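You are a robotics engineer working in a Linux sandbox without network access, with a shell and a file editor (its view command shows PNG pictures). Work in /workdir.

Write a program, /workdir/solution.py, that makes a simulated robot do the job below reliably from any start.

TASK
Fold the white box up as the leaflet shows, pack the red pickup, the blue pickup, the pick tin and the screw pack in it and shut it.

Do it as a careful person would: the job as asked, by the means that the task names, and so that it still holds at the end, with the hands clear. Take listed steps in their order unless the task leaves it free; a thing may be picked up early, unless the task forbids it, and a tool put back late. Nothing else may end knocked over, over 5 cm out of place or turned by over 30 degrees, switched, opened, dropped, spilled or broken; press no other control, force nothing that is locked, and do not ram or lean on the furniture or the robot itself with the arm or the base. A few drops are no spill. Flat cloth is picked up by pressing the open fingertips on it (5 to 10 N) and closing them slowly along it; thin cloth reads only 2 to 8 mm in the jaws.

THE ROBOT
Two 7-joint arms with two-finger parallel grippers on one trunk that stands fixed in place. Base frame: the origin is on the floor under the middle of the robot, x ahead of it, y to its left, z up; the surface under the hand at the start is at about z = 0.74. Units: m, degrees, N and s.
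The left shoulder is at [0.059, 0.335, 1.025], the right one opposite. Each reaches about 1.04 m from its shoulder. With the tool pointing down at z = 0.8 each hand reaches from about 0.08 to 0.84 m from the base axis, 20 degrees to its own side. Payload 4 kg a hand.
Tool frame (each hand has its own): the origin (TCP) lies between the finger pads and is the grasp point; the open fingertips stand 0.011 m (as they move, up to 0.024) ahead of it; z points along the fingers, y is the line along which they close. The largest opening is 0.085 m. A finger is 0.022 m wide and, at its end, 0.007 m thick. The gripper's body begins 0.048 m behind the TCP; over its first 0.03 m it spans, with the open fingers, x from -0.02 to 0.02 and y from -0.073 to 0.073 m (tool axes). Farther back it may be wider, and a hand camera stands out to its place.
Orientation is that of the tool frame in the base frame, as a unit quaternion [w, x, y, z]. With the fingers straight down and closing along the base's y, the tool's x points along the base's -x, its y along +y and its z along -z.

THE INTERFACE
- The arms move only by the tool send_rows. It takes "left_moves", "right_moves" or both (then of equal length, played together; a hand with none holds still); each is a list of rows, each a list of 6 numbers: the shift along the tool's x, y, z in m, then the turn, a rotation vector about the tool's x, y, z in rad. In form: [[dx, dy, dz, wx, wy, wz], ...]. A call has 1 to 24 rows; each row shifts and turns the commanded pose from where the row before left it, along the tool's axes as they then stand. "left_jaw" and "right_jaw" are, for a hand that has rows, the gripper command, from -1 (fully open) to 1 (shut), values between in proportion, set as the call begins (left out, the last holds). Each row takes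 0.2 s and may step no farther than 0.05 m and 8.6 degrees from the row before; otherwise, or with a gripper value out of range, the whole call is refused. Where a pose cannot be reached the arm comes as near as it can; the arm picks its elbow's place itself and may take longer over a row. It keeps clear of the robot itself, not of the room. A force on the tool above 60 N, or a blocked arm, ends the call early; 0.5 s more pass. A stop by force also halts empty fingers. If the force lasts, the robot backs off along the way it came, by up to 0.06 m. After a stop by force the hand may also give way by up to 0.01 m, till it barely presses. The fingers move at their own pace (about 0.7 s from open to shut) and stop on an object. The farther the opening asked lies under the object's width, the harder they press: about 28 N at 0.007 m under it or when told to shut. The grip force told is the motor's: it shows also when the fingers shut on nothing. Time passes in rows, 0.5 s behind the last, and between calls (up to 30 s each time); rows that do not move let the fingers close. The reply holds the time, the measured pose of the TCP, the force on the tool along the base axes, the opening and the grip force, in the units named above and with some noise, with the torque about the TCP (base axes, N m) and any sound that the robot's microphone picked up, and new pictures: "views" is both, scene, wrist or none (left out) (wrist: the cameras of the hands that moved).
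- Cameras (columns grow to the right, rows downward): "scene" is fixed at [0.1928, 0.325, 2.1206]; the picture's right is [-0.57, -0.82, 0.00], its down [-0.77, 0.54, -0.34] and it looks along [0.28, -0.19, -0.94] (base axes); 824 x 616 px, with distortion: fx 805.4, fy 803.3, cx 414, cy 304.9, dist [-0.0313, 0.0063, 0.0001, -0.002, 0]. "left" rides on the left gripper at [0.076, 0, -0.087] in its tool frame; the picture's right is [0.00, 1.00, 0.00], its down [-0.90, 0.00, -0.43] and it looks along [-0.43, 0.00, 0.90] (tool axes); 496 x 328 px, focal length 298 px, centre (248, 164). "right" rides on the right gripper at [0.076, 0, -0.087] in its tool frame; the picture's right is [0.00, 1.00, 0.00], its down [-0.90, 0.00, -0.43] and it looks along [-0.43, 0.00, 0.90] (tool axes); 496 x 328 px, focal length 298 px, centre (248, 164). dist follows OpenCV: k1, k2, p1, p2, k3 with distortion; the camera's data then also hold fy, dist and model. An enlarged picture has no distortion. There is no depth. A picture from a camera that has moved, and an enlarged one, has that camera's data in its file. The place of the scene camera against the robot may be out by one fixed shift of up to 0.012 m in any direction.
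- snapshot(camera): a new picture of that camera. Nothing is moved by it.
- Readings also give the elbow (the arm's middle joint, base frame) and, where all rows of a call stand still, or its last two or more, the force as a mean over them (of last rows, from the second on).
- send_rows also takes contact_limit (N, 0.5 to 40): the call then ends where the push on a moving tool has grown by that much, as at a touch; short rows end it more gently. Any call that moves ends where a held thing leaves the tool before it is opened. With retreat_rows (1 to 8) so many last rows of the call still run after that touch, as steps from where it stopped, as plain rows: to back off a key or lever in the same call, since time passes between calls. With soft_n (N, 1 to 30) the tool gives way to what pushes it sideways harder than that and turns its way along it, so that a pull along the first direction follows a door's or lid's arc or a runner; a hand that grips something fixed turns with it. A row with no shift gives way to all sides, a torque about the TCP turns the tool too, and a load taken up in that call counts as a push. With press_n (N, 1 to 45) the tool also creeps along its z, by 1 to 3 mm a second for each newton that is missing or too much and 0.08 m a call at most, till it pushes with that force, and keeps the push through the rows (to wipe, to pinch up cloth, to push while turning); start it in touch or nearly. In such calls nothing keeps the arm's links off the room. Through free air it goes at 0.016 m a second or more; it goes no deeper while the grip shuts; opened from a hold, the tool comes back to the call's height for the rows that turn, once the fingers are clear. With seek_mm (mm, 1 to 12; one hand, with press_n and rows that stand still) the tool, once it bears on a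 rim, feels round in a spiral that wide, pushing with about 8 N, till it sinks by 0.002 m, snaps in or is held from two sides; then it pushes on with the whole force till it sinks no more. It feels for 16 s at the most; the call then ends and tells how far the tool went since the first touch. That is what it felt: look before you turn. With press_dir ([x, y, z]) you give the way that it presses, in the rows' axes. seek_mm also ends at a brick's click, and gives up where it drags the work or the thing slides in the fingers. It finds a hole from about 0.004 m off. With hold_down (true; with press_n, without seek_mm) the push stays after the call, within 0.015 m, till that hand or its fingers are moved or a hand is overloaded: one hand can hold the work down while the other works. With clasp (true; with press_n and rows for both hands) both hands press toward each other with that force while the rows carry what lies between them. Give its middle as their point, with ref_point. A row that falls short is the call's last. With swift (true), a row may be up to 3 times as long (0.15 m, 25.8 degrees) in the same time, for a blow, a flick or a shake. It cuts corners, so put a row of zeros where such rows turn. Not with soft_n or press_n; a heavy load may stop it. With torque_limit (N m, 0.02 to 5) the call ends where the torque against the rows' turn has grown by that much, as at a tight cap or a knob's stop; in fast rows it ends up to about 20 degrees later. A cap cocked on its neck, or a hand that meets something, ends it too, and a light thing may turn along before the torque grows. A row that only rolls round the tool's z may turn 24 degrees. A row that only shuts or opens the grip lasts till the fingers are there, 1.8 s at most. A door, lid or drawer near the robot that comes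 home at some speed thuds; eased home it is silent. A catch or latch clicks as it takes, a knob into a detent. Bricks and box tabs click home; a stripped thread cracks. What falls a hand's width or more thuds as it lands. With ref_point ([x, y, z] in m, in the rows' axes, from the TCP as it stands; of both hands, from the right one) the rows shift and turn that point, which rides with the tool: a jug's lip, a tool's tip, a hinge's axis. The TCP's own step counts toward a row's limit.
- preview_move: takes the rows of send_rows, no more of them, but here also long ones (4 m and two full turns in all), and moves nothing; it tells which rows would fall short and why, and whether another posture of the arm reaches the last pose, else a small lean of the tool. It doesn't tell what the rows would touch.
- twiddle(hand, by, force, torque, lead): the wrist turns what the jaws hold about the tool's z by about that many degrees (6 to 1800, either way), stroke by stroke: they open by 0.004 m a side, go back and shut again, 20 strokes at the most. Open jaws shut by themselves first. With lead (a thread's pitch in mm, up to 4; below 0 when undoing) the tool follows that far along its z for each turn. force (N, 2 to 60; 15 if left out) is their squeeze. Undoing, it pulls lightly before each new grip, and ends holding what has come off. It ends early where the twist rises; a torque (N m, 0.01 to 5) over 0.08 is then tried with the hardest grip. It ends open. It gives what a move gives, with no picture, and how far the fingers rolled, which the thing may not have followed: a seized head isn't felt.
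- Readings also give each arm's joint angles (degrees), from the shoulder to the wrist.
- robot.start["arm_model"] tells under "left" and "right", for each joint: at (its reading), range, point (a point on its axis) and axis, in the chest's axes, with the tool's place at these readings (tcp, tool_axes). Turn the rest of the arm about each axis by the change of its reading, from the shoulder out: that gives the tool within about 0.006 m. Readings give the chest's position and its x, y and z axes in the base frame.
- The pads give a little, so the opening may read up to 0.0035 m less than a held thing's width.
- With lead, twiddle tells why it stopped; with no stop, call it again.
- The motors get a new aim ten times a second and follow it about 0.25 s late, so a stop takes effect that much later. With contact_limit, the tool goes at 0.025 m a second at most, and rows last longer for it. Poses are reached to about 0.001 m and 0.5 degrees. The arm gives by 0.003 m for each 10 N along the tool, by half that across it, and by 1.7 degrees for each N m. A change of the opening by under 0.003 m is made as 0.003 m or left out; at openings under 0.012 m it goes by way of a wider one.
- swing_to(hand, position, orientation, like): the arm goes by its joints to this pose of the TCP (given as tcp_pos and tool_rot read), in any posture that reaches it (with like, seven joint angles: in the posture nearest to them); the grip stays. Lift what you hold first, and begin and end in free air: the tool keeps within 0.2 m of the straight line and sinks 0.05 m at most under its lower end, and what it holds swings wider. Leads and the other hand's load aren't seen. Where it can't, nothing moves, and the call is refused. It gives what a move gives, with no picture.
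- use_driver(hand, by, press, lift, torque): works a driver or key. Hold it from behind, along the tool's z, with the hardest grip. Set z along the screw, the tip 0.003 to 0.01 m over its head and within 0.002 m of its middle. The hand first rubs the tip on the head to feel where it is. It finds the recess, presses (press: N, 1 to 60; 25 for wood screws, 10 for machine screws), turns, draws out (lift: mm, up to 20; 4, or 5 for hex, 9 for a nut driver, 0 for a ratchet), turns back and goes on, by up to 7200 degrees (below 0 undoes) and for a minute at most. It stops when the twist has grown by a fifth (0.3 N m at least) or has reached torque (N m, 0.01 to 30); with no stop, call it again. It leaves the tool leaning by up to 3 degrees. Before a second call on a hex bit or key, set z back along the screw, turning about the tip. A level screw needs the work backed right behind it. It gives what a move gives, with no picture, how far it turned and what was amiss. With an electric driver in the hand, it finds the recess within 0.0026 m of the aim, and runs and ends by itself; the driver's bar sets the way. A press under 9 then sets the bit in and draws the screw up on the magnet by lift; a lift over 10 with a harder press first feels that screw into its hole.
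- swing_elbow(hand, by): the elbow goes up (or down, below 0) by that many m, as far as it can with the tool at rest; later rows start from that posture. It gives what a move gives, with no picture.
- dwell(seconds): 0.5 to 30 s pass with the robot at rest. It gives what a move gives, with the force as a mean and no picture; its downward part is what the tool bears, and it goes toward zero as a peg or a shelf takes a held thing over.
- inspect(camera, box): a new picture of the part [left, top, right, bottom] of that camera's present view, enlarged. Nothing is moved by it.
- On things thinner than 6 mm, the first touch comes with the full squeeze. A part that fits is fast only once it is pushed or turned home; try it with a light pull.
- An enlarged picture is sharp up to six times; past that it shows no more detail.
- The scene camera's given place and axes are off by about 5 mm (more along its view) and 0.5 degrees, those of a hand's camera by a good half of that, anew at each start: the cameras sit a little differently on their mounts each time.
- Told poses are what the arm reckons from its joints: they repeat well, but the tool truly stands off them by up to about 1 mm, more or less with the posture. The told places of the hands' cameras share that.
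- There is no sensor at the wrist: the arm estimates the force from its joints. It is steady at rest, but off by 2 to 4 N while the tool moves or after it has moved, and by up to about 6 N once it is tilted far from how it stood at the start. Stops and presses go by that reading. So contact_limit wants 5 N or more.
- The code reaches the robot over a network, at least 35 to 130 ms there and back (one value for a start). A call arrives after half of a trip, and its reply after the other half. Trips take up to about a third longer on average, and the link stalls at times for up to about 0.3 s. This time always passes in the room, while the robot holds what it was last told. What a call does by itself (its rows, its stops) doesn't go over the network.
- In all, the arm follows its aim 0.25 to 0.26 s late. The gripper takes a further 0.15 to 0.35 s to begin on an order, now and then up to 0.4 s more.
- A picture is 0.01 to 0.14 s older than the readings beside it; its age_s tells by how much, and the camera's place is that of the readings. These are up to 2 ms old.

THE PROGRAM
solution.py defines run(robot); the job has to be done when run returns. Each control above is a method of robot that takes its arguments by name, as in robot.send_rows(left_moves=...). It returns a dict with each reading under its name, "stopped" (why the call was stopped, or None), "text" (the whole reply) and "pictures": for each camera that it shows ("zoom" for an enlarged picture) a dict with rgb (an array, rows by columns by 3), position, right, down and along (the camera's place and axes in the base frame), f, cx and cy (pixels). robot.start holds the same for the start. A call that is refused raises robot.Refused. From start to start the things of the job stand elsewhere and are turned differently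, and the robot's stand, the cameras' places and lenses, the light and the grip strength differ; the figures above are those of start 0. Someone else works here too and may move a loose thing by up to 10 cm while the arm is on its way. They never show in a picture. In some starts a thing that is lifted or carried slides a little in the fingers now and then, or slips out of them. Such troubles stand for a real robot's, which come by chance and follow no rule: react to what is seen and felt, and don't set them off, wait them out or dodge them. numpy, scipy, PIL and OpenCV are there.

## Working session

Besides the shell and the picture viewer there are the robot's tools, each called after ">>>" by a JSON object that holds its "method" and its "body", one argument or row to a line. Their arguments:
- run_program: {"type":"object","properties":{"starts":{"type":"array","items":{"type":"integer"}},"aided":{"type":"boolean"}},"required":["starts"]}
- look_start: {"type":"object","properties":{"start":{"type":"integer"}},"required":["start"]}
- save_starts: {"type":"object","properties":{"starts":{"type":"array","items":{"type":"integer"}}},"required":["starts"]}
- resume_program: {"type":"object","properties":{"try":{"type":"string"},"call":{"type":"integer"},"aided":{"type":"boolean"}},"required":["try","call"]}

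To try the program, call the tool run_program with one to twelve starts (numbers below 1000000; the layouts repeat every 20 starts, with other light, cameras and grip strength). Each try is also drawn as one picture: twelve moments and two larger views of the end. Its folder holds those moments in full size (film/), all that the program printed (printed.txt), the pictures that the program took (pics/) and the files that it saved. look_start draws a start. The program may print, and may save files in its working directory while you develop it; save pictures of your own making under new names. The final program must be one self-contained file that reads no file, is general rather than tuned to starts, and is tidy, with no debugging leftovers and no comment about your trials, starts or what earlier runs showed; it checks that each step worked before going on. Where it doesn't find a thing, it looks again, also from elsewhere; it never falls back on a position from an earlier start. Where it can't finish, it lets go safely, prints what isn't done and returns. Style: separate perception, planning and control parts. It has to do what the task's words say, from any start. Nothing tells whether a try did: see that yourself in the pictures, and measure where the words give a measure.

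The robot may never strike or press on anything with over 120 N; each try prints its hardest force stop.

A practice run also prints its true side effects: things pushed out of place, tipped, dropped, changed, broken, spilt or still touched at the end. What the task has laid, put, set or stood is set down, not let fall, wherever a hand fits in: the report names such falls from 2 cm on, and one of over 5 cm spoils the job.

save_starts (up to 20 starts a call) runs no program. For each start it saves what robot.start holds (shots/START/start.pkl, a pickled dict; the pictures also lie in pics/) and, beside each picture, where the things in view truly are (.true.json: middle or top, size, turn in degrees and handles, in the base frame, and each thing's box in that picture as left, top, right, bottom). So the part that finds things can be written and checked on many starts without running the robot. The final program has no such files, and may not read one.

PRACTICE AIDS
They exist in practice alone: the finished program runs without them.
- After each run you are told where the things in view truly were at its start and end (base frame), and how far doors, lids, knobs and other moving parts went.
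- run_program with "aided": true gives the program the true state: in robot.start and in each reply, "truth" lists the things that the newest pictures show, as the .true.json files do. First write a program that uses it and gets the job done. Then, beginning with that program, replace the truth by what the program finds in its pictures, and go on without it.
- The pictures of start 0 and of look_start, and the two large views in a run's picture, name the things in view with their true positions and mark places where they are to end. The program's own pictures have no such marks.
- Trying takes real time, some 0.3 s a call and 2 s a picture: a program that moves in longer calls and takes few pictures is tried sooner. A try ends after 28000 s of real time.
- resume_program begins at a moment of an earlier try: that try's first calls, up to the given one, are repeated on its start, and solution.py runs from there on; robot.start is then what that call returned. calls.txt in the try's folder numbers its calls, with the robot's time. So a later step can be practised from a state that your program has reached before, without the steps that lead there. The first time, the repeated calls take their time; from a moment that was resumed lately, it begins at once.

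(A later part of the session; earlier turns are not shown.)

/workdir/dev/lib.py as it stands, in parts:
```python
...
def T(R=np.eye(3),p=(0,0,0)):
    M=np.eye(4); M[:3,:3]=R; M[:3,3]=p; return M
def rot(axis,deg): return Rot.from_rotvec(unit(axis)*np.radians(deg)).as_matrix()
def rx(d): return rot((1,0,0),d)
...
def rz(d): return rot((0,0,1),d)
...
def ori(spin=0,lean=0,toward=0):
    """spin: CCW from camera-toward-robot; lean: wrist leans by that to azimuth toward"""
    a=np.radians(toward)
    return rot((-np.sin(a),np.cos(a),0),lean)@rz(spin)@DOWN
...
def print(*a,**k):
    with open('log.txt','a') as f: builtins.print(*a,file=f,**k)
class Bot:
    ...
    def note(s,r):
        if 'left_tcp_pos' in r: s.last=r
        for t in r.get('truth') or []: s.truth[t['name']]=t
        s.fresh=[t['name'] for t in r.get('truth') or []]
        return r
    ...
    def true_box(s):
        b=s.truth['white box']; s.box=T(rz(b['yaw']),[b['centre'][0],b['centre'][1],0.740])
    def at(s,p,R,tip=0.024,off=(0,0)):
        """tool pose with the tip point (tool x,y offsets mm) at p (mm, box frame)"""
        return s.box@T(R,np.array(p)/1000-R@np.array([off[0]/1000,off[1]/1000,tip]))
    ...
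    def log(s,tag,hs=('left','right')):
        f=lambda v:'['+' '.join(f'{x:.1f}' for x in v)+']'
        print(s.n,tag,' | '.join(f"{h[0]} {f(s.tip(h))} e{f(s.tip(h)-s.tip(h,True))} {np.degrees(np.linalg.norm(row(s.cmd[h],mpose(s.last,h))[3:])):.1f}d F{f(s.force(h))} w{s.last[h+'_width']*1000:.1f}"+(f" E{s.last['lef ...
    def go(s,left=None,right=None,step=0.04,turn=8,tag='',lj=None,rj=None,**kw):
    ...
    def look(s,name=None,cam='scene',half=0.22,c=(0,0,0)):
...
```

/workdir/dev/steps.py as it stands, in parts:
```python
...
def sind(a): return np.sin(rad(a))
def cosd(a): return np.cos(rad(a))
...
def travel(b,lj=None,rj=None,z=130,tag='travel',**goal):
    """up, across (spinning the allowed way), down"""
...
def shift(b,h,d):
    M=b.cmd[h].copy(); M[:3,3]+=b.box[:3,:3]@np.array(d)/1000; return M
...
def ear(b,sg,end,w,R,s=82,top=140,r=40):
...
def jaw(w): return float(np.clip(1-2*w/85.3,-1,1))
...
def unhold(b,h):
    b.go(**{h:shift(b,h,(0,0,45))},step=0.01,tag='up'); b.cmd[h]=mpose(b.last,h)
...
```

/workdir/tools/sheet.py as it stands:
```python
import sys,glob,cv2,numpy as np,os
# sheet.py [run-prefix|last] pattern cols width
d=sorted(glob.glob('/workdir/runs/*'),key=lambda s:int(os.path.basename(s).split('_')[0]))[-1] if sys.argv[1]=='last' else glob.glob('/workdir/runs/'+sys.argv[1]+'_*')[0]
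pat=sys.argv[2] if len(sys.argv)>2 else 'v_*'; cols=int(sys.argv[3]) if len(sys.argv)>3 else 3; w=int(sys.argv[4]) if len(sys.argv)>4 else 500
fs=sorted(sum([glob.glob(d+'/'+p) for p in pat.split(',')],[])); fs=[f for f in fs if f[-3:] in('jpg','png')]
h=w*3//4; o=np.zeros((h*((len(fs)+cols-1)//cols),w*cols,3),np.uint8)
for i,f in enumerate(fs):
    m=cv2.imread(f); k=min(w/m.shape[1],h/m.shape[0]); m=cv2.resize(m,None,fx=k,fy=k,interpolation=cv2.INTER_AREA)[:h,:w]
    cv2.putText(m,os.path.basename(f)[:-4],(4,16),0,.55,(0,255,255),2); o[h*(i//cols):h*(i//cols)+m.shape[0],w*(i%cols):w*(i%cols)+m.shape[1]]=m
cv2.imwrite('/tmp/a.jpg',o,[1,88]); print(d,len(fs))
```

View /tmp/a.jpg

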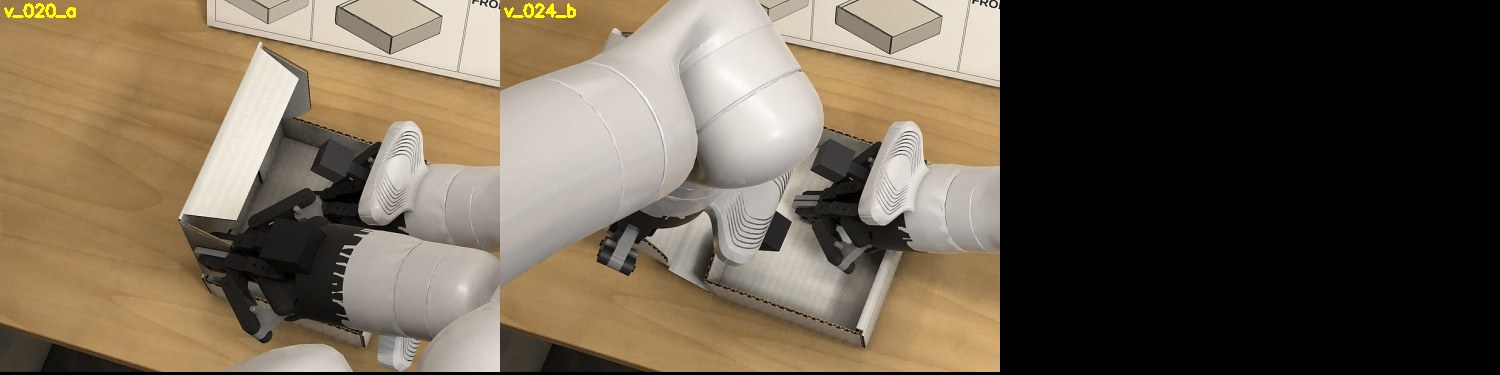

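```bash
cd /workdir && tail -3 runs/031_start2/calls.txt | cut -c1-150 && cat > dev/e2.py <<'EOF'
def lidpt(bw,ld,s,n):
    a=bw+ld
    p=np.array([0,76.6,1.5])+48.3*np.array([0,cosd(bw),sind(bw)])
    return p+s*np.array([0,cosd(a),sind(a)])+n*np.array([0,sind(a),-cosd(a)])
def run(robot):
    b=Bot(robot); b.watch=['left lid wing','right lid wing','back wall','lid','lid flap']
    b.look(); b.true_box()
    unhold(b,'right')
    RO=ori(-90,50,-90)
    b.go(right=[b.at((20,30,90),RO),b.at((20,-100,90),RO),b.at((20,-90,25),RO)],tag='backstop')
    RW=ori(270)
    e=lidpt(42,0,145,1.5)
    travel(b,z=210,lj=1,left=b.at(e+[0,20,-15],RW))
    b.go(left=[b.at(lidpt(a,0,145,1.5)+[0,11,-15],RW) for a in range(42,91,8)],step=0.015,tag='up')
    b.look('a',c=(0,30,80))
    P=lambda l,s=130:b.at(lidpt(90,l,s,1.5),RW,off=(-11,0))
    for l in range(10,91,10):
        b.go(left=[P(l-5),P(l)],step=0.008,tag=f'l{l}')
        if l in (50,70,90): b.look(f'l{l}',c=(0,0,50),half=0.18)
    b.go(left=shift(b,'left',(0,0,-5)),step=0.002,tag='press')
    b.go(left=shift(b,'left',(0,0,15)),step=0.005,tag='up')
    b.go(left=shift(b,'left',(0,0,25)),step=0.005,tag='up')
    b.go(left=shift(b,'left',(0,0,40)),step=0.01,tag='up')
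    b.look('end',c=(0,0,50),half=0.18)
EOF
./mk dev/steps.py dev/e2.py
```

```text
194 418.8 s send_rows
195 419.7 s send_rows
196 419.8 s inspect
```

>>> {"method": "resume_program", "body": {
  "try": "031_start2",
  "call": 196,
  "aided": true
}}

```text
start 2: the program ran to its end; ended at 453 s after 25 calls; force stops 0; side effects: order box lid is still touched; picture: runs/032_start2/film.png
truly, at the start (base frame, m): white box middle [0.504, 0.146, 0.741], turned -2.0 degrees; red pickup middle [0.416, -0.113, 0.75], turned 70.0 degrees; white box inside top [0.504, 0.147, 0.743], turned -2.0 degrees; blue pickup middle [0.518, -0.115, 0.75], turned 83.0 degrees; pick tin middle [0.604, -0.086, 0.749], turned -160.0 degrees; screw pack middle [0.676, -0.196, 0.749], turned 71.0 degrees; cream dome knob middle [0.51, -0.275, 0.749], turned 90.0 degrees; white box back wall middle [0.508, 0.246, 0.741], turned to -0.0 degrees (shut 90.0, open 0.0); control pot middle [0.489, -0.341, 0.756], turned -82.0 degrees; cream dome knob middle [0.58, -0.275, 0.749], turned 90.0 degrees; white box left back ear middle [0.397, 0.25, 0.741], turned to 0.0 degrees (shut 90.0, open 0.0); control pot middle [0.559, -0.338, 0.756], turned -102.0 degrees; white box lid middle [0.512, 0.342, 0.741], turned to 0.0 degrees (shut 90.0, open 0.0); white box left lid wing middle [0.412, 0.349, 0.741], turned to 0.0 degrees (shut 90.0, open 0.0); white box left side middle [0.393, 0.15, 0.741], turned to 0.0 degrees (shut 90.0, open 0.0); white box right back ear middle [0.618, 0.241, 0.741], turned to 0.0 degrees (shut 90.0, open 0.0)
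truly, at the end (base frame, m): white box middle [0.514, 0.146, 0.741], turned -2.0 degrees; red pickup middle [0.416, -0.113, 0.75], turned 70.0 degrees; white box inside top [0.514, 0.148, 0.743], turned -2.0 degrees; blue pickup middle [0.519, -0.118, 0.75], turned 83.0 degrees; pick tin middle [0.604, -0.086, 0.749], turned -160.0 degrees; screw pack middle [0.676, -0.196, 0.749], turned 71.0 degrees; white box front wall middle [0.512, 0.069, 0.766], turned to 89.6 degrees (shut 90.0, open 0.0); white box wall top middle [0.512, 0.073, 0.79], turned to 77.5 degrees (shut 90.0, open 0.0); white box inner wall middle [0.512, 0.076, 0.767], turned to 101.5 degrees (shut 90.0, open 0.0); white box lid flap middle [0.513, 0.1, 0.845], turned to 101.0 degrees (shut 90.0, open 0.0); white box right front ear middle [0.569, 0.071, 0.766], turned to 89.6 degrees (shut 90.0, open 0.0); white box left front ear middle [0.454, 0.074, 0.766], turned to 89.6 degrees (shut 90.0, open 0.0); white box lid middle [0.515, 0.167, 0.827], turned to 65.4 degrees (shut 90.0, open 0.0); white box right lid wing middle [0.596, 0.153, 0.812], turned to 91.6 degrees (shut 90.0, open 0.0); white box left lid wing middle [0.432, 0.158, 0.812], turned to 89.7 degrees (shut 90.0, open 0.0); white box right side middle [0.601, 0.143, 0.766], turned to 89.4 degrees (shut 90.0, open 0.0)
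truly, parts that move: white box back wall turns from 90 (shut) to 0 (open) degrees: -0 at the start, -0 to 90.5 on the way, 41.8 at the end; white box left back ear turns from 90 (shut) to 0 (open) degrees: 0 at the start, 0 to 84.9 on the way, 84.9 at the end; white box lid turns from 90 (shut) to 0 (open) degrees: 0 at the start, 0 to 92.2 on the way, 65.4 at the end; white box left lid wing turns from 90 (shut) to 0 (open) degrees: 0 at the start, 0 to 97.8 on the way, 89.7 at the end; white box left side turns from 90 (shut) to 0 (open) degrees: 0 at the start, 0 to 88.8 on the way, 88.7 at the end; white box right back ear turns from 90 (shut) to 0 (open) degrees: 0 at the start, 0 to 90 on the way, 86.2 at the end; white box inner wall turns from 90 (shut) to 0 (open) degrees: 100.9 at the start, 100.9 to 101.5 on the way, 101.5 at the end; white box wall top turns from 90 (shut) to 0 (open) degrees: 79.6 at the start, 77.5 to 79.6 on the way, 77.5 at the end
```

```bash
cd /workdir && ./pr . 260 && python3 tools/sheet.py last 'v_*' 3 500
```

```text
    {'r.side': 88.7, 'r.back ear': 86.2, 'inner wall': 101.4, 'back wall': 41.9, 'front wall': 89.8, 'wall top': 77.5, 'r.front ear': 89.6, 'l.back ear': 84.9, 'l.lid wing': 89.7, 'l.side': 88.7} [([0.515, 0.151, 0.741], -3.0, 0)]
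3 up r [19.0 28.0 42.2] e[-1.4 -1.0 -13.8] 1.0d F[0.9 1.6 0.0]  l.lid wing=90 back wall=42
4 backstop r [19.7 -90.5 24.7] e[-0.3 -0.5 -0.3] 0.3d F[-0.7 1.4 0.0]  l.lid wing=90 lid=0 lid flap=101
6 travel l [-0.5 241.6 114.4] e[-0.5 0.4 -0.3] 0.5d F[0.5 1.0 1.1] E0.24  l.lid wing=90 r.lid wing=92 lid=0 lid flap=101
7 up l [-0.0 90.0 179.2] e[-0.0 0.9 -0.6] 0.6d F[3.0 -0.0 1.3] E0.18  l.lid wing=90 r.lid wing=92 lid=6 lid flap=101
    {'lid flap': 101.3, 'front wall': 89.6, 'wall top': 77.5, 'inner wall': 101.5, 'r.front ear': 89.6, 'lid': 5.6, 'l.front ear': 89.6, 'r.lid wing': 91.7, 'l.lid wing': 89.7, 'r.side': 88.7} [([0.515, 0.146, 0.742], -3.0, 0)]
9 l10 l [0.7 67.2 177.3] e[0.7 0.7 -0.8] 0.6d F[2.4 1.3 0.3] E0.17  l.lid wing=90 r.lid wing=92 lid=7 lid flap=101
10 l20 l [0.4 45.5 171.1] e[0.4 0.9 -1.4] 0.6d F[-0.0 2.2 1.6] E0.16  l.lid wing=90 r.lid wing=92 lid=17 lid flap=101
11 l30 l [1.0 24.6 162.1] e[1.0 0.7 -1.0] 0.6d F[-0.4 1.7 2.4] E0.15  l.lid wing=90 r.lid wing=92 lid=27 lid flap=101
12 l40 l [0.5 5.7 148.7] e[0.5 0.6 -1.6] 0.6d F[-1.4 1.0 2.8] E0.14  l.lid wing=90 r.lid wing=92 lid=38 lid flap=101
13 l50 l [0.8 -10.5 133.4] e[0.8 0.6 -1.1] 0.6d F[-0.4 -0.2 -0.2] E0.13  l.lid wing=90 r.lid wing=92 lid=48 lid flap=101
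    {'front wall': 89.6, 'wall top': 77.5, 'inner wall': 101.5, 'lid flap': 101.3, 'r.front ear': 89.6, 'lid': 47.6, 'l.front ear': 89.6, 'r.lid wing': 91.7, 'l.lid wing': 89.7, 'r.side': 88.7} [([0.514, 0.146, 0.742], -2.0, 0)]
15 l60 l [0.5 -23.5 114.8] e[0.5 0.7 -1.3] 0.6d F[1.0 0.6 2.4] E0.12  l.lid wing=90 r.lid wing=92 lid=58 lid flap=101
16 l70 l [0.6 -33.0 94.3] e[0.6 1.0 -1.4] 0.6d F[0.9 0.0 3.2] E0.11  l.lid wing=90 r.lid wing=92 lid=69 lid flap=101
    {'front wall': 89.6, 'wall top': 77.5, 'inner wall': 101.5, 'lid flap': 101.3, 'r.front ear': 89.6, 'lid': 68.6, 'l.front ear': 89.6, 'r.lid wing': 91.7, 'l.lid wing': 89.7, 'r.side': 88.7} [([0.514, 0.146, 0.741], -2.0, 0)]
18 l80 l [0.4 -39.2 72.2] e[0.4 0.9 -1.7] 0.6d F[1.5 0.3 2.7] E0.10  l.lid wing=90 r.lid wing=92 lid=79 lid flap=101
19 l90 l [1.0 -41.4 50.2] e[1.0 1.0 -1.1] 0.5d F[0.0 -0.9 1.9] E0.09  l.lid wing=90 r.lid wing=92 lid=90 lid flap=101
    {'front wall': 89.6, 'wall top': 77.5, 'inner wall': 101.5, 'lid flap': 101.1, 'lid': 89.5, 'r.front ear': 89.6, 'l.front ear': 89.6, 'r.lid wing': 91.7, 'l.lid wing': 89.7, 'r.side': 89.1} [([0.514, 0.146, 0.741], -2.0, 0)]
21 press l [0.7 -41.4 45.1] e[0.7 1.0 -1.2] 0.6d F[-1.1 1.1 3.7] E0.09  l.lid wing=90 r.lid wing=92 lid=92 lid flap=101
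22 up l [0.8 -41.5 59.7] e[0.8 0.9 -1.6] 0.5d F[-0.7 -0.3 1.2] E0.09  l.lid wing=90 r.lid wing=92 lid=86 lid flap=101
23 up l [0.3 -41.5 85.2] e[0.3 0.9 -1.1] 0.5d F[-0.2 0.1 0.7] E0.10  l.lid wing=90 r.lid wing=92 lid=78 lid flap=101
24 up l [0.1 -41.3 123.9] e[0.1 1.1 -2.4] 0.5d F[1.3 -0.6 0.8] E0.11  l.lid wing=90 r.lid wing=92 lid=65 lid flap=101
    {'front wall': 89.6, 'wall top': 77.5, 'inner wall': 101.5, 'lid flap': 101.0, 'r.front ear': 89.6, 'l.front ear': 89.6, 'lid': 65.4, 'r.lid wing': 91.6, 'l.lid wing': 89.7, 'r.side': 89.4} [([0.514, 0.146, 0.741], -2.0, 0)]
/workdir/runs/032_start2 5
```

View /tmp/a.jpg

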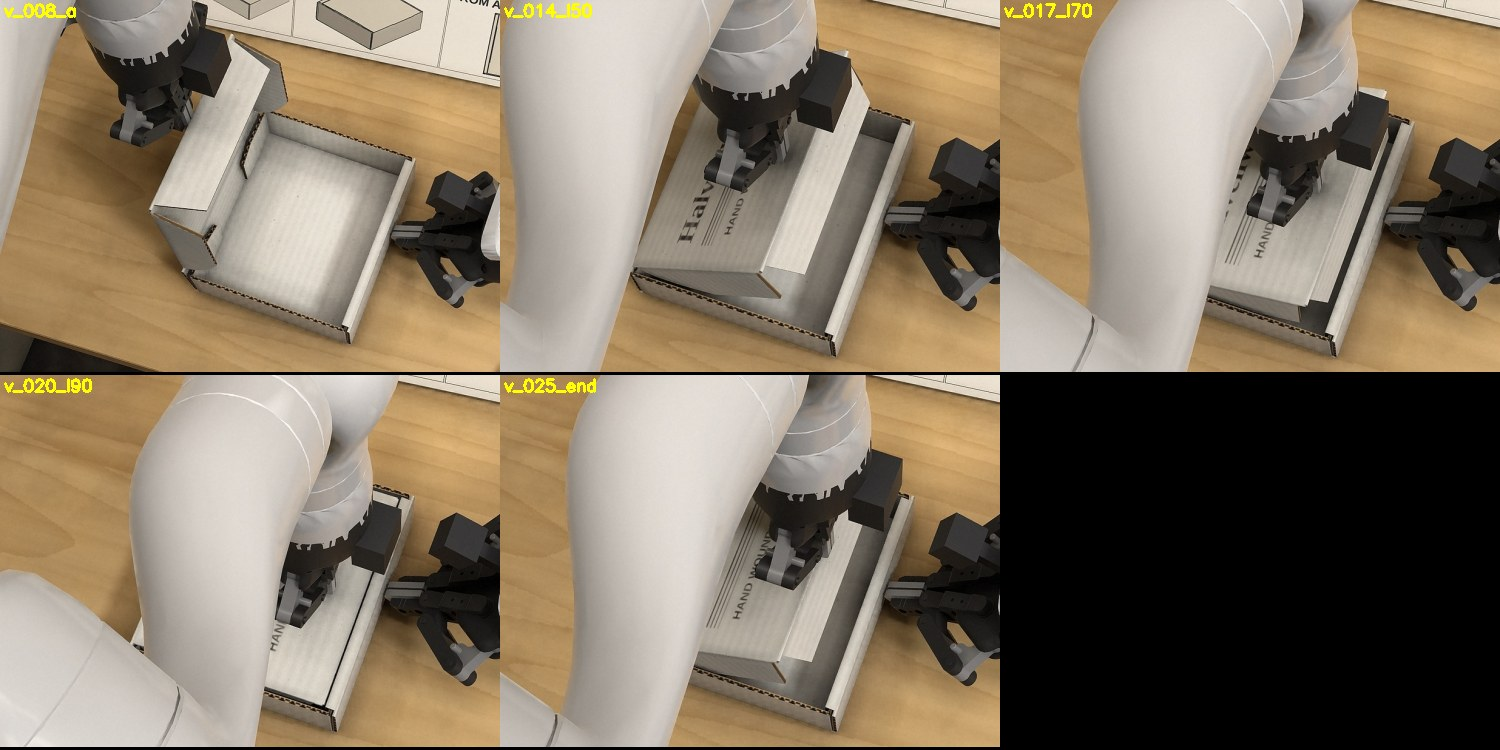

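```bash
cd /workdir && ls runs/032_start2 runs/032_start2/film; ls start0/ start0/pics
```

```text
runs/032_start2:
calls.txt
film
film.png
log.txt
pics
printed.txt
solution.py
v_008_a.jpg
v_014_l50.jpg
v_017_l70.jpg
v_020_l90.jpg
v_025_end.jpg

runs/032_start2/film:
00_377s.png
01_377s.png
02_398s.png
03_398s.png
04_419s.png
05_419s.png
06_420s.png
07_420s.png
08_442s.png
09_442s.png
10_453s.png
11_453s.png
start0/:
pics

start0/pics:
000_left.json
000_left.png
000_right.json
000_right.png
000_scene.json
000_scene.png
```

```bash
cd /workdir
ls tools; python3 - <<'EOF'
import pickle,json,numpy as np
np.set_printoptions(precision=3,suppress=True,linewidth=200)
s=pickle.load(open('shots/2/start.pkl','rb'))
print(json.dumps(s['arm_model']['left'])[:1800])
for k in range(20):
    t={x['name']:x for x in json.load(open(f'shots/{k}/pics/000_scene.true.json'))['things']}
    b=t.get('white box')
    print(k,b and (b['centre'][:2],b['yaw']),[(n[:4],t[n]['centre'][:2]) for n in('red pickup','blue pickup','pick tin','screw pack') if n in t])
EOF
```

```text
geo.py
ov.py
rect.py
sheet.py
{"at": [-11.82, 19.94, -32.23, 83.47, 10.63, 79.72, 159.28], "range": [[-175.0, 175.0], [-126.0, 126.0], [-175.0, 175.0], [2.0, 145.0], [-175.0, 175.0], [-117.0, 117.0], [-175.0, 175.0]], "point": [[0.06, 0.33, -0.1284], [0.0589, 0.3353, 0.0], [0.1278, 0.3562, 0.1978], [0.196, 0.365, 0.3967], [0.3857, 0.2863, 0.3604], [0.4831, 0.2492, 0.3414], [0.4828, 0.2491, 0.1739]], "axis": [[0.0, 0.0, -1.0], [-0.2049, 0.9788, 0.0], [0.3338, 0.0699, 0.9401], [0.3174, 0.9307, -0.1818], [0.9198, -0.3488, -0.1797], [0.3545, 0.9351, -0.0004], [-0.0012, 0.0001, -1.0]], "slides": [false, false, false, false, false, false, false], "tcp": [0.4826, 0.2491, 0.0319], "tool_axes": [[-1.0, 0.0007, 0.0012], [0.0007, 1.0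, 0.0001], [-0.0012, 0.0001, -1.0]]}
0 ([0.558, 0.232], -12.0) [('red ', [0.457, -0.096]), ('blue', [0.612, -0.009]), ('pick', [0.552, -0.117]), ('scre', [0.803, -0.082])]
1 ([0.449, 0.265], 1.0) [('red ', [0.398, -0.108]), ('blue', [0.392, 0.035]), ('pick', [0.692, -0.027]), ('scre', [0.517, -0.022])]
2 ([0.504, 0.146], -2.0) [('red ', [0.416, -0.113]), ('blue', [0.518, -0.115]), ('pick', [0.604, -0.086]), ('scre', [0.676, -0.196])]
3 ([0.508, 0.177], 19.0) [('red ', [0.423, -0.226]), ('blue', [0.439, -0.124]), ('pick', [0.535, -0.248]), ('scre', [0.547, -0.089])]
4 ([0.397, 0.057], -9.0) [('red ', [0.342, -0.267]), ('blue', [0.539, -0.16]), ('pick', [0.442, -0.179]), ('scre', [0.543, -0.259])]
5 ([0.53, 0.274], 0.0) [('red ', [0.53, 0.039]), ('blue', [0.701, -0.074]), ('pick', [0.559, -0.083]), ('scre', [0.675, 0.052])]
6 ([0.358, 0.239], -28.0) [('red ', [0.265, -0.052]), ('blue', [0.529, 0.086]), ('pick', [0.461, -0.154]), ('scre', [0.371, -0.046])]
7 ([0.539, 0.189], 7.0) [('red ', [0.572, -0.117]), ('blue', [0.49, -0.074]), ('pick', [0.669, -0.053]), ('scre', [0.779, -0.075])]
8 ([0.58, 0.283], 2.0) [('red ', [0.467, -0.093]), ('blue', [0.488, 0.034]), ('pick', [0.587, -0.133]), ('scre', [0.765, -0.072])]
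9 ([0.486, 0.24], -8.0) [('red ', [0.382, -0.205]), ('blue', [0.513, -0.035]), ('pick', [0.482, -0.123]), ('scre', [0.58, -0.162])]
10 ([0.445, 0.199], 16.0) [('red ', [0.409, -0.089]), ('blue', [0.434, -0.202]), ('pick', [0.542, -0.13]), ('scre', [0.564, -0.033])]
11 ([0.57, 0.101], -23.0) [('red ', [0.458, -0.26]), ('blue', [0.654, -0.153]), ('pick', [0.852, -0.205]), ('scre', [0.655, -0.247])]
12 ([0.481, 0.086], -6.0) [('red ', [0.384, -0.197]), ('blue', [0.476, -0.189]), ('pick', [0.603, -0.109]), ('scre', [0.591, -0.265])]
13 ([0.521, 0.29], 28.0) [('red ', [0.391, -0.134]), ('blue', [0.369, 0.05]), ('pick', [0.541, 0.041]), ('scre', [0.498, -0.083])]
14 ([0.545, 0.192], 16.0) [('red ', [0.448, -0.111]), ('blue', [0.622, -0.151]), ('pick', [0.65, -0.031]), ('scre', [0.759, -0.114])]
15 ([0.509, 0.165], 20.0) [('red ', [0.753, -0.116]), ('blue', [0.561, -0.058]), ('pick', [0.666, -0.041]), ('scre', [0.486, -0.172])]
16 ([0.452, 0.087], -7.0) [('red ', [0.404, -0.241]), ('blue', [0.626, -0.144]), ('pick', [0.508, -0.267]), ('scre', [0.676, -0.25])]
17 ([0.511, 0.097], 23.0) [('red ', [0.434, -0.125]), ('blue', [0.685, -0.156]), ('pick', [0.595, -0.142]), ('scre', [0.511, -0.214])]
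18 ([0.379, 0.129], 3.0) [('red ', [0.281, -0.121]), ('blue', [0.324, -0.251]), ('pick', [0.583, -0.21]), ('scre', [0.471, -0.182])]
19 ([0.453, 0.208], 16.0) [('red ', [0.325, -0.202]), ('blue', [0.71, -0.092]), ('pick', [0.464, -0.043]), ('scre', [0.483, -0.128])]
```

```bash
cd /workdir && cat tools/rect.py; cat tools/sheet.py
```

```text
import json,pickle,numpy as np,cv2
def proj(p,P):
    d=P-np.array(p['position']); x=d@np.array(p['right']); y=d@np.array(p['down']); z=d@np.array(p['along'])
    x=x/z;y=y/z
    if 'dist' in p:
        k1,k2,p1,p2,k3=p['dist']; r=x*x+y*y; s=1+k1*r+k2*r*r+k3*r**3
        x,y=x*s+2*p1*x*y+p2*(r+2*x*x), y*s+p1*(r+2*y*y)+2*p2*x*y
    return np.stack([p['cx']+p['f']*x,p['cy']+p.get('fy',p['f'])*y],-1)
def rect(p,c,yaw,z,xr,yr,s):
    a=np.radians(yaw)
    Y,X=np.meshgrid(np.arange(yr[1],yr[0],-1/s),np.arange(xr[1],xr[0],-1/s))
    P=np.stack([c[0]+(X*np.cos(a)-Y*np.sin(a))/1000,c[1]+(X*np.sin(a)+Y*np.cos(a))/1000,z+0*X],-1)
    m=proj(p,P).astype(np.float32)-0.5
    return cv2.remap(p['rgb'],m[...,0],m[...,1],cv2.INTER_CUBIC)
if __name__=='__main__':
    o=[]
    for i in range(20):
        s=pickle.load(open(f'shots/{i}/start.pkl','rb'))
        d={t['name']:t for t in json.load(open(f'shots/{i}/pics/000_scene.true.json'))['things']}
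        b=d['white box']
        o.append(rect(s['pictures']['scene'],b['centre'],b['yaw'],0.743,(-260,330),(-450,400),0.55))
    W=np.vstack([np.hstack(o[4*j:4*j+4]) for j in range(5)])
    cv2.imwrite('/tmp/a.jpg',W[...,::-1])
import sys,glob,cv2,numpy as np,os
# sheet.py [run-prefix|last] pattern cols width
d=sorted(glob.glob('/workdir/runs/*'),key=lambda s:int(os.path.basename(s).split('_')[0]))[-1] if sys.argv[1]=='last' else glob.glob('/workdir/runs/'+sys.argv[1]+'_*')[0]
pat=sys.argv[2] if len(sys.argv)>2 else 'v_*'; cols=int(sys.argv[3]) if len(sys.argv)>3 else 3; w=int(sys.argv[4]) if len(sys.argv)>4 else 500
fs=sorted(sum([glob.glob(d+'/'+p) for p in pat.split(',')],[])); fs=[f for f in fs if f[-3:] in('jpg','png')]
h=w*3//4; o=np.zeros((h*((len(fs)+cols-1)//cols),w*cols,3),np.uint8)
for i,f in enumerate(fs):
    m=cv2.imread(f); k=min(w/m.shape[1],h/m.shape[0]); m=cv2.resize(m,None,fx=k,fy=k,interpolation=cv2.INTER_AREA)[:h,:w]
    cv2.putText(m,os.path.basename(f)[:-4],(4,16),0,.55,(0,255,255),2); o[h*(i//cols):h*(i//cols)+m.shape[0],w*(i%cols):w*(i%cols)+m.shape[1]]=m
cv2.imwrite('/tmp/a.jpg',o,[1,88]); print(d,len(fs))
```

```bash
cd /workdir && cat >> dev/steps.py <<'EOF'
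def TM(R=np.eye(3),p=(0,0,0)): return T(R,np.array(p,float)/1000)
def turn(p,axis,deg): return TM(p=p)@T(rot(axis,deg))@TM(p=-np.array(p,float))
def hinge(y,deg): return turn((0,y,1.5),(1,0,0),deg)
def LID(bw,ld=0): return hinge(76.6,bw)@hinge(124.9,ld)
def WING(sg,a): return turn((sg*81.5,0,1.5),(0,-sg,0),a)
def pt(M,p): return (M@np.r_[np.array(p)/1000,1])[:3]*1000
def tool(p,R,tip=0.024,off=(0,0)): return T(R,np.array(p)/1000-R@np.array([off[0]/1000,off[1]/1000,tip]))
def wait(b,s,tag='held',hs=('left','right')):
    b.note(b.r.dwell(seconds=s)); b.n+=1; b.log(tag,hs)
def scoop(b,x,edge,depth,skew,a0,W=50):
    """left hand: lift the lid by its upper edge and pinch it; returns the grip in the flat blank's frame"""
    R=rz(skew)@np.array([[1,0,0],[0,0,-1],[0,1,0.]])
    G=tool(np.array([x,edge,1.5])+R[:,2]*depth,R)
    def P(a,gap=0):
        Rl=rx(max(a,70))@R
        return b.box@tool(pt(LID(a),(x,edge,-gap)),Rl,tip=0.024-depth/1000,off=(0,-W/2))
    A=P(a0,8); up=A@T(p=(0,0,-0.05))
    travel(b,z=150,lj=jaw(W),left=up)
    b.go(left=[A]+[P(a) for a in np.linspace(a0,70,7)]+[b.box@LID(79)@G],step=0.02,tag='scoop')
    b.go(left=[b.cmd['left']]*5,lj=1,tag='pinch')
    return G
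EOF
cat > dev/e2.py <<'EOF'
def run(robot):
    b=Bot(robot); b.watch=['left back ear','right back ear','back wall','lid']
    b.look(); b.true_box()
    unhold(b,'left')
    travel(b,z=120,left=b.at((40,120,120),ori(180,20,120)))
    RO=ori(-90,45,-90); G=tool((-86.5,-8,24),RO)
    travel(b,z=90,rj=jaw(30),right=b.box@G@T(p=(0,0,-0.05)))
    b.go(right=[b.box@G]*3,tag='in'); b.go(right=[b.box@G]*5,rj=1,tag='grip')
    for sg in (1,-1): ear(b,sg,1,'left',ori(180,20,120),s=89,top=150)
    travel(b,z=200,left=b.at((60,200,250),ori(180)))
    b.look('ears',c=(0,50,50))
    S=lambda a:b.box@TM(p=(0,-a*1.2,0))@hinge(76.6,-a)@G
    for a in (20,40,55): b.go(right=[S(a-10),S(a)],step=0.015,tag=f'pitch{a}')
    wait(b,3)
    b.look('pitch',c=(0,50,50))
    b.go(right=[b.box@TM(p=(0,-66,0))@hinge(76.6,-a)@G for a in range(50,-1,-10)],step=0.015,tag='down')
    b.look('down',c=(0,50,50))
EOF
./mk dev/steps.py dev/e2.py
```

```text
(no output)
```

>>> {"method": "resume_program", "body": {
  "try": "026_start2",
  "call": 93,
  "aided": true
}}

```text
start 2: the program ran to its end; ended at 250 s after 24 calls; force stops 0; side effects: order box left side is still touched; picture: runs/033_start2/film.png
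truly, at the start (base frame, m): white box middle [0.504, 0.146, 0.741], turned -2.0 degrees; red pickup middle [0.416, -0.113, 0.75], turned 70.0 degrees; white box inside top [0.504, 0.147, 0.743], turned -2.0 degrees; blue pickup middle [0.518, -0.115, 0.75], turned 83.0 degrees; pick tin middle [0.604, -0.086, 0.749], turned -160.0 degrees; screw pack middle [0.676, -0.196, 0.749], turned 71.0 degrees; cream dome knob middle [0.51, -0.275, 0.749], turned 90.0 degrees; white box back wall middle [0.508, 0.246, 0.741], turned to -0.0 degrees (shut 90.0, open 0.0); control pot middle [0.489, -0.341, 0.756], turned -82.0 degrees; cream dome knob middle [0.58, -0.275, 0.749], turned 90.0 degrees; white box left back ear middle [0.397, 0.25, 0.741], turned to 0.0 degrees (shut 90.0, open 0.0); control pot middle [0.559, -0.338, 0.756], turned -102.0 degrees; white box lid middle [0.512, 0.342, 0.741], turned to 0.0 degrees (shut 90.0, open 0.0); white box left lid wing middle [0.412, 0.349, 0.741], turned to 0.0 degrees (shut 90.0, open 0.0); white box left side middle [0.393, 0.15, 0.741], turned to 0.0 degrees (shut 90.0, open 0.0); white box right back ear middle [0.618, 0.241, 0.741], turned to 0.0 degrees (shut 90.0, open 0.0)
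truly, at the end (base frame, m): white box middle [0.505, 0.084, 0.744], turned -3.0 degrees; red pickup middle [0.416, -0.113, 0.75], turned 70.0 degrees; white box inside top [0.505, 0.085, 0.746], turned -3.0 degrees; blue pickup middle [0.519, -0.118, 0.75], turned 83.0 degrees; pick tin middle [0.604, -0.086, 0.749], turned -160.0 degrees; screw pack middle [0.676, -0.196, 0.749], turned 71.0 degrees; white box left side middle [0.418, 0.087, 0.768], turned to 90.1 degrees (shut 90.0, open 0.0); white box inner wall middle [0.501, 0.013, 0.768], turned to 99.5 degrees (shut 90.0, open 0.0); white box wall top middle [0.501, 0.009, 0.79], turned to 79.5 degrees (shut 90.0, open 0.0); white box front wall middle [0.501, 0.006, 0.766], turned to 89.5 degrees (shut 90.0, open 0.0); white box left back ear middle [0.449, 0.162, 0.771], turned to 84.0 degrees (shut 90.0, open 0.0); white box back wall middle [0.51, 0.183, 0.754], turned to 15.9 degrees (shut 90.0, open 0.0); white box right side middle [0.591, 0.079, 0.769], turned to 88.8 degrees (shut 90.0, open 0.0); white box right back ear middle [0.568, 0.155, 0.771], turned to 85.1 degrees (shut 90.0, open 0.0); white box lid flap middle [0.519, 0.361, 0.81], turned to 0.0 degrees (shut 90.0, open 0.0); white box left lid wing middle [0.414, 0.282, 0.783], turned to 0.2 degrees (shut 90.0, open 0.0)
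truly, parts that move: white box back wall turns from 90 (shut) to 0 (open) degrees: -0 at the start, -0 to 44.3 on the way, 15.9 at the end; white box left back ear turns from 90 (shut) to 0 (open) degrees: 0 at the start, -0.7 to 145.1 on the way, 84 at the end; white box lid turns from 90 (shut) to 0 (open) degrees: 0 at the start, -0.6 to 6.9 on the way, -0.6 at the end; white box left lid wing turns from 90 (shut) to 0 (open) degrees: 0 at the start, 0 to 0.2 on the way, 0.2 at the end; white box left side turns from 90 (shut) to 0 (open) degrees: 0 at the start, 0 to 90.1 on the way, 90.1 at the end; white box right back ear turns from 90 (shut) to 0 (open) degrees: 0 at the start, -1.1 to 147.5 on the way, 85.1 at the end; white box right side turns from 90 (shut) to 0 (open) degrees: 88.8 at the start, 88.8 to 88.8 on the way, 88.8 at the end; white box wall top turns from 90 (shut) to 0 (open) degrees: 79.5 at the start, 79.5 to 79.5 on the way, 79.5 at the end
```

```bash
cd /workdir && ./pr . 260 && python3 tools/sheet.py last 'v_*' 3 500
```

```text
    {'back wall': 0.0, 'r.back ear': -1.1, 'l.back ear': -0.7, 'r.side': 88.8, 'l.side': 88.8, 'wall top': 79.5, 'lid': -0.0, 'inner wall': 99.5, 'front wall': 89.5, 'r.lid wing': 0.0, 'l.lid wing': 0.0} [([0.508, 0.148, 0.741], -3.0, 0)]
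3 up l [0.9 49.7 52.5] e[-0.2 -0.0 -2.3] 0.1d F[-0.6 -1.4 2.4] E0.48  l.back ear=-1 r.back ear=-1 back wall=0 lid=-0
4 travel l [40.0 119.6 119.9] e[0.0 -0.4 -0.1] 0.1d F[0.8 -0.1 1.7] E0.34  l.back ear=-1 r.back ear=-1 back wall=0 lid=-0
5 travel r [-87.1 -43.2 59.4] e[-0.6 0.2 0.1] 0.2d F[-0.3 0.6 0.6] w30.0  l.back ear=-1 r.back ear=-1 back wall=0 lid=-0
6 in r [-87.2 -7.6 24.2] e[-0.7 0.4 0.2] 0.3d F[0.2 -1.8 -0.2] w30.0  l.back ear=-1 r.back ear=-1 back wall=0 lid=-0
7 grip r [-86.7 -7.9 24.5] e[-0.2 0.1 0.5] 0.2d F[-0.2 -2.3 0.4] w2.9  l.back ear=-1 r.back ear=-1 back wall=0 lid=-0
8 travel l [112.1 110.4 27.8] e[-0.3 -0.7 -0.3] 0.1d F[-0.1 -0.4 0.4] E0.33  l.back ear=-1 r.back ear=-1 back wall=-0 lid=-0
9 ear l [53.4 45.3 28.9] e[-1.1 -0.4 -0.1] 0.3d F[1.9 0.3 0.9] E0.31  l.back ear=-1 r.back ear=146 back wall=0 lid=0
10 held l [54.4 45.9 28.8] e[-0.2 0.1 -0.2] 0.1d F[1.5 0.7 1.3] E0.31  l.back ear=-1 r.back ear=148 back wall=-0 lid=0
11 rel l [56.7 103.7 69.4] e[-0.5 -0.5 0.4] 0.1d F[0.9 -0.5 2.0] E0.33  l.back ear=-1 r.back ear=86 back wall=0 lid=0
12 travel l [-109.1 111.0 28.5] e[-0.6 -0.5 0.3] 0.2d F[-0.1 -1.4 1.1] E0.40  l.back ear=-1 r.back ear=86 back wall=-0 lid=0
13 ear l [-52.6 46.1 29.8] e[-0.0 -0.8 0.7] 0.1d F[0.3 1.7 -0.1] E0.34  l.back ear=145 r.back ear=86 back wall=-0 lid=0
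14 held l [-52.6 45.8 29.7] e[-0.1 -1.1 0.6] 0.1d F[0.3 1.3 -0.7] E0.34  l.back ear=145 r.back ear=86 back wall=-0 lid=-0
15 rel l [-57.2 101.5 69.0] e[-0.5 -1.3 -0.1] 0.1d F[0.9 0.4 2.2] E0.35  l.back ear=84 r.back ear=86 back wall=0 lid=0
16 travel l [60.0 198.9 250.3] e[-0.0 -1.1 0.3] 0.0d F[-0.0 0.8 1.1] E0.31  l.back ear=84 r.back ear=86 back wall=-0 lid=0
    {'l.side': 89.9, 'inner wall': 99.5, 'wall top': 79.5, 'front wall': 89.5, 'l.back ear': 84.5, 'back wall': -0.0, 'r.side': 88.8, 'r.back ear': 85.8, 'l.lid wing': 0.0, 'lid': 0.0, 'r.lid wing': 0.0} [([0.507, 0.148, 0.742], -3.0, 0)]
18 pitch20 r [-86.5 -18.9 53.6] e[-0.0 0.3 2.0] 0.6d F[0.6 1.3 1.4] w2.9  l.back ear=84 r.back ear=86 back wall=14 lid=4
19 pitch40 r [-86.8 -21.1 74.7] e[-0.3 0.6 1.6] 0.5d F[-0.2 0.5 0.3] w3.2  l.back ear=84 r.back ear=85 back wall=28 lid=7
20 pitch55 r [-86.5 -19.0 84.8] e[-0.0 0.5 1.1] 0.7d F[-0.3 1.7 0.6] w2.9  l.back ear=86 r.back ear=85 back wall=44 lid=5
21 held l [59.9 198.9 250.2] e[-0.1 -1.1 0.2] 0.0d F[-1.8 -0.3 0.5] E0.31 | r [-86.4 -19.1 85.0] e[0.1 0.4 1.3] 0.5d F[-0.6 1.2 0.5] w2.9  l.back ear=86 r.back ear=85 back wall=44 lid=5
    {'l.side': 90.0, 'inner wall': 99.5, 'wall top': 79.5, 'l.back ear': 86.5, 'front wall': 89.5, 'back wall': 44.3, 'r.side': 88.8, 'r.back ear': 85.3, 'l.lid wing': 0.2, 'lid': 5.2, 'r.lid wing': 0.0} [([0.506, 0.118, 0.804], -2.0, 49)]
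23 down r [-86.3 -72.5 27.4] e[0.2 1.5 3.4] 0.2d F[-0.7 1.5 5.4] w2.9  l.back ear=84 r.back ear=85 back wall=16 lid=-1
    {'l.side': 90.1, 'inner wall': 99.5, 'wall top': 79.5, 'front wall': 89.5, 'l.back ear': 84.0, 'back wall': 15.9, 'r.side': 88.8, 'r.back ear': 85.1, 'lid flap': 0.0, 'l.lid wing': 0.2, 'lid': -0.6} [([0.505, 0.084, 0.744], -3.0, 2)]
/workdir/runs/033_start2 3
```

```bash
cd /workdir && tail -1 runs/033_start2/calls.txt && cat > dev/e2.py <<'EOF'
def run(robot):
    b=Bot(robot); b.watch=['left lid wing','right lid wing','lid flap','back wall','lid']
    b.go(right=[b.cmd['right']]*4,rj=jaw(20),tag='open')
    b.look(); b.true_box()
    RO=ori(-90,45,-90); GR=tool((-86.5,-8,24),RO)
    b.go(right=[b.box@GR]*5,rj=1,tag='grip')
    a0=10
    for sg in (-1,1):
        G=scoop(b,sg*107,251.5,20,-sg*10,a0); a0=30
        b.go(left=[b.box@LID(a)@G for a in (84,90)],step=0.015,tag='up')
        if sg<0: wait(b,3,hs=['left'])
        b.go(left=[b.box@LID(86)@WING(sg,a)@G for a in range(0,105,8)],step=0.015,tag='wing')
        wait(b,3); b.look(f'w{sg}',c=(0,50,80))
        b.go(left=[b.box@LID(86-(104-a)/2)@WING(sg,a)@G for a in range(104,55,-8)],step=0.015,tag='back')
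        b.go(left=[b.cmd['left']]*3,lj=jaw(30),tag='open')
        b.go(left=b.cmd['left']@T(p=(0,0,-0.06)),tag='out')
    G=scoop(b,20,307,24,0,30)
    F=lambda t:b.box@LID(80-30*t/108)@hinge(267.8,t)@G
    b.go(left=[F(t) for t in range(0,109,6)],step=0.015,tag='flap')
    wait(b,3); b.look('f',c=(0,50,80))
    b.go(left=[b.box@LID(50)@hinge(267.8,t)@G for t in range(108,59,-8)],step=0.015,tag='back')
    b.go(left=[b.cmd['left']]*3,lj=jaw(30),tag='open')
    b.go(left=b.cmd['left']@T(p=(0,0,-0.06)),tag='out')
    b.go(left=b.at((-50,280,260),ori(180)),tag='away')
    b.look('end',c=(0,50,80))
EOF
./mk dev/steps.py dev/e2.py
```

```text
117 250.3 s inspect
```

>>> {"method": "resume_program", "body": {
  "try": "033_start2",
  "call": 117,
  "aided": true
}}

```text
start 2: the program crashed; ended at 253 s after 4 calls; force stops 1, the hardest at 77 N; side effects: order box roll is still touched; picture: runs/034_start2/film.png
truly, at the start (base frame, m): white box middle [0.504, 0.146, 0.741], turned -2.0 degrees; red pickup middle [0.416, -0.113, 0.75], turned 70.0 degrees; white box inside top [0.504, 0.147, 0.743], turned -2.0 degrees; blue pickup middle [0.518, -0.115, 0.75], turned 83.0 degrees; pick tin middle [0.604, -0.086, 0.749], turned -160.0 degrees; screw pack middle [0.676, -0.196, 0.749], turned 71.0 degrees; cream dome knob middle [0.51, -0.275, 0.749], turned 90.0 degrees; white box back wall middle [0.508, 0.246, 0.741], turned to -0.0 degrees (shut 90.0, open 0.0); control pot middle [0.489, -0.341, 0.756], turned -82.0 degrees; cream dome knob middle [0.58, -0.275, 0.749], turned 90.0 degrees; white box left back ear middle [0.397, 0.25, 0.741], turned to 0.0 degrees (shut 90.0, open 0.0); control pot middle [0.559, -0.338,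 0.756], turned -102.0 degrees; white box lid middle [0.512, 0.342, 0.741], turned to 0.0 degrees (shut 90.0, open 0.0); white box left lid wing middle [0.412, 0.349, 0.741], turned to 0.0 degrees (shut 90.0, open 0.0); white box left side middle [0.393, 0.15, 0.741], turned to 0.0 degrees (shut 90.0, open 0.0); white box right back ear middle [0.618, 0.241, 0.741], turned to 0.0 degrees (shut 90.0, open 0.0)
truly, at the end (base frame, m): white box middle [0.521, 0.128, 0.741], turned -4.0 degrees; red pickup middle [0.416, -0.113, 0.75], turned 70.0 degrees; white box inside top [0.521, 0.13, 0.743], turned -4.0 degrees; blue pickup middle [0.519, -0.118, 0.75], turned 83.0 degrees; pick tin middle [0.604, -0.086, 0.749], turned -160.0 degrees; screw pack middle [0.676, -0.196, 0.749], turned 71.0 degrees; white box left side middle [0.436, 0.133, 0.766], turned to 91.5 degrees (shut 90.0, open 0.0); white box wall top middle [0.517, 0.054, 0.789], turned to 93.4 degrees (shut 90.0, open 0.0); white box inner wall middle [0.517, 0.058, 0.765], turned to 85.8 degrees (shut 90.0, open 0.0); white box front wall middle [0.517, 0.051, 0.766], turned to 89.4 degrees (shut 90.0, open 0.0); white box left back ear middle [0.467, 0.207, 0.765], turned to 84.0 degrees (shut 90.0, open 0.0); white box back wall middle [0.527, 0.228, 0.742], turned to 0.1 degrees (shut 90.0, open 0.0); white box right side middle [0.608, 0.123, 0.766], turned to 89.8 degrees (shut 90.0, open 0.0); white box right back ear middle [0.585, 0.199, 0.766], turned to 85.3 degrees (shut 90.0, open 0.0); white box left lid wing middle [0.433, 0.333, 0.742], turned to 0.4 degrees (shut 90.0, open 0.0); white box lid middle [0.533, 0.324, 0.742], turned to -0.1 degrees (shut 90.0, open 0.0)
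truly, parts that move: white box back wall turns from 90 (shut) to 0 (open) degrees: -0 at the start, -0 to 14 on the way, 0.1 at the end; white box left back ear turns from 90 (shut) to 0 (open) degrees: 0 at the start, -0.7 to 145.1 on the way, 84 at the end; white box lid turns from 90 (shut) to 0 (open) degrees: 0 at the start, -0.4 to 4.4 on the way, -0.1 at the end; white box left lid wing turns from 90 (shut) to 0 (open) degrees: 0 at the start, 0 to 0.4 on the way, 0.4 at the end; white box left side turns from 90 (shut) to 0 (open) degrees: 0 at the start, 0 to 91.6 on the way, 91.5 at the end; white box right back ear turns from 90 (shut) to 0 (open) degrees: 0 at the start, -1.1 to 147.5 on the way, 85.3 at the end; white box right side turns from 90 (shut) to 0 (open) degrees: 88.8 at the start, 88.8 to 89.8 on the way, 89.8 at the end; white box wall top turns from 90 (shut) to 0 (open) degrees: 79.5 at the start, 79.5 to 93.4 on the way, 93.4 at the end
Traceback (most recent call last):
  File "solution.py", line 249, in run
    b.go(right=[b.box@GR]*5,rj=1,tag='grip')
    ~~~~^^^^^^^^^^^^^^^^^^^^^^^^^^^^^^^^^^^^
  File "solution.py", line 104, in go
    if re.search('passed its limit|blocked',r['stopped'] or ''): raise RuntimeError(r['stopped'])
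                                                                 ^^^^^^^^^^^^^^^^^^^^^^^^^^^^^^^^
RuntimeError: stopped in row 3 (right hand): the force on the tool passed its limit at 77 N (the readings are from after the stop); the commanded pose is now the measured one
```

```bash
cd /workdir && ./pr . 260 && python3 tools/sheet.py last 'v_*' 4 450
```

```text
1 open r [417.7 82.5 775.6] e[-1.0 -8.4 -20.5] 2.8d F[-2.5 3.6 17.9] w19.6  l.lid wing=0 r.lid wing=1 back wall=0 lid=-0
    {'l.side': 91.1, 'wall top': 81.8, 'inner wall': 97.3, 'front wall': 89.5, 'l.back ear': 84.0, 'back wall': 0.1, 'r.side': 88.8, 'r.back ear': 85.3, 'l.lid wing': 0.2, 'lid': -0.4} [([0.512, 0.119, 0.742], -2.0, 0)]
4 grip r [-77.8 -23.7 30.7] e[8.7 -15.7 6.7] 3.2d F[0.8 0.5 0.9] w10.0 stopped in row 3 (r.hand): the force on the tool passed its limit  l.lid wing=0 back wall=0 lid=-0Traceback (most recent call last):
  File "/workdir/tools/sheet.py", line 10, in <module>
    cv2.imwrite('/tmp/a.jpg',o,[1,88]); print(d,len(fs))
    ~~~~~~~~~~~^^^^^^^^^^^^^^^^^^^^^^^
cv2.error: OpenCV(4.12.0) /io/opencv/modules/imgcodecs/src/loadsave.cpp:1146: error: (-215:Assertion failed) !_img.empty() in function 'imwrite'
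```

```bash
cd /workdir && paste <(sed -n '92,121p' runs/033_start2/calls.txt) <(sed -n '92,121p' runs/034_start2/calls.txt)
```

```text
92 193.4 s inspect	92 193.4 s inspect
93 193.4 s snapshot	93 193.4 s snapshot
94 193.5 s snapshot	94 193.5 s snapshot
95 193.6 s inspect	95 193.6 s inspect
96 195.9 s send_rows	96 195.9 s send_rows
97 199.5 s send_rows	97 199.5 s send_rows
98 202.6 s send_rows	98 202.6 s send_rows
99 204.0 s send_rows	99 204.0 s send_rows
100 206.2 s send_rows	100 206.2 s send_rows
101 208.3 s send_rows	101 208.3 s send_rows
102 213.1 s send_rows	102 213.1 s send_rows
103 218.6 s dwell	103 218.6 s dwell
104 221.4 s send_rows	104 221.4 s send_rows
105 224.4 s send_rows	105 224.4 s send_rows
106 229.0 s send_rows	106 229.0 s send_rows
107 234.5 s dwell	107 234.5 s dwell
108 237.3 s send_rows	108 237.3 s send_rows
109 239.7 s send_rows	109 239.7 s send_rows
110 239.7 s inspect	110 239.7 s inspect
111 241.2 s send_rows	111 241.2 s send_rows
112 242.6 s send_rows	112 242.7 s send_rows
113 243.7 s send_rows	113 244.0 s send_rows
114 247.3 s dwell	114 247.5 s dwell
115 247.4 s inspect	115 247.6 s inspect
116 250.3 s send_rows	116 250.4 s send_rows
117 250.3 s inspect	117 250.4 s inspect
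	118 252.2 s send_rows
	119 252.3 s snapshot
	120 252.4 s inspect
	121 253.4 s send_rows
```

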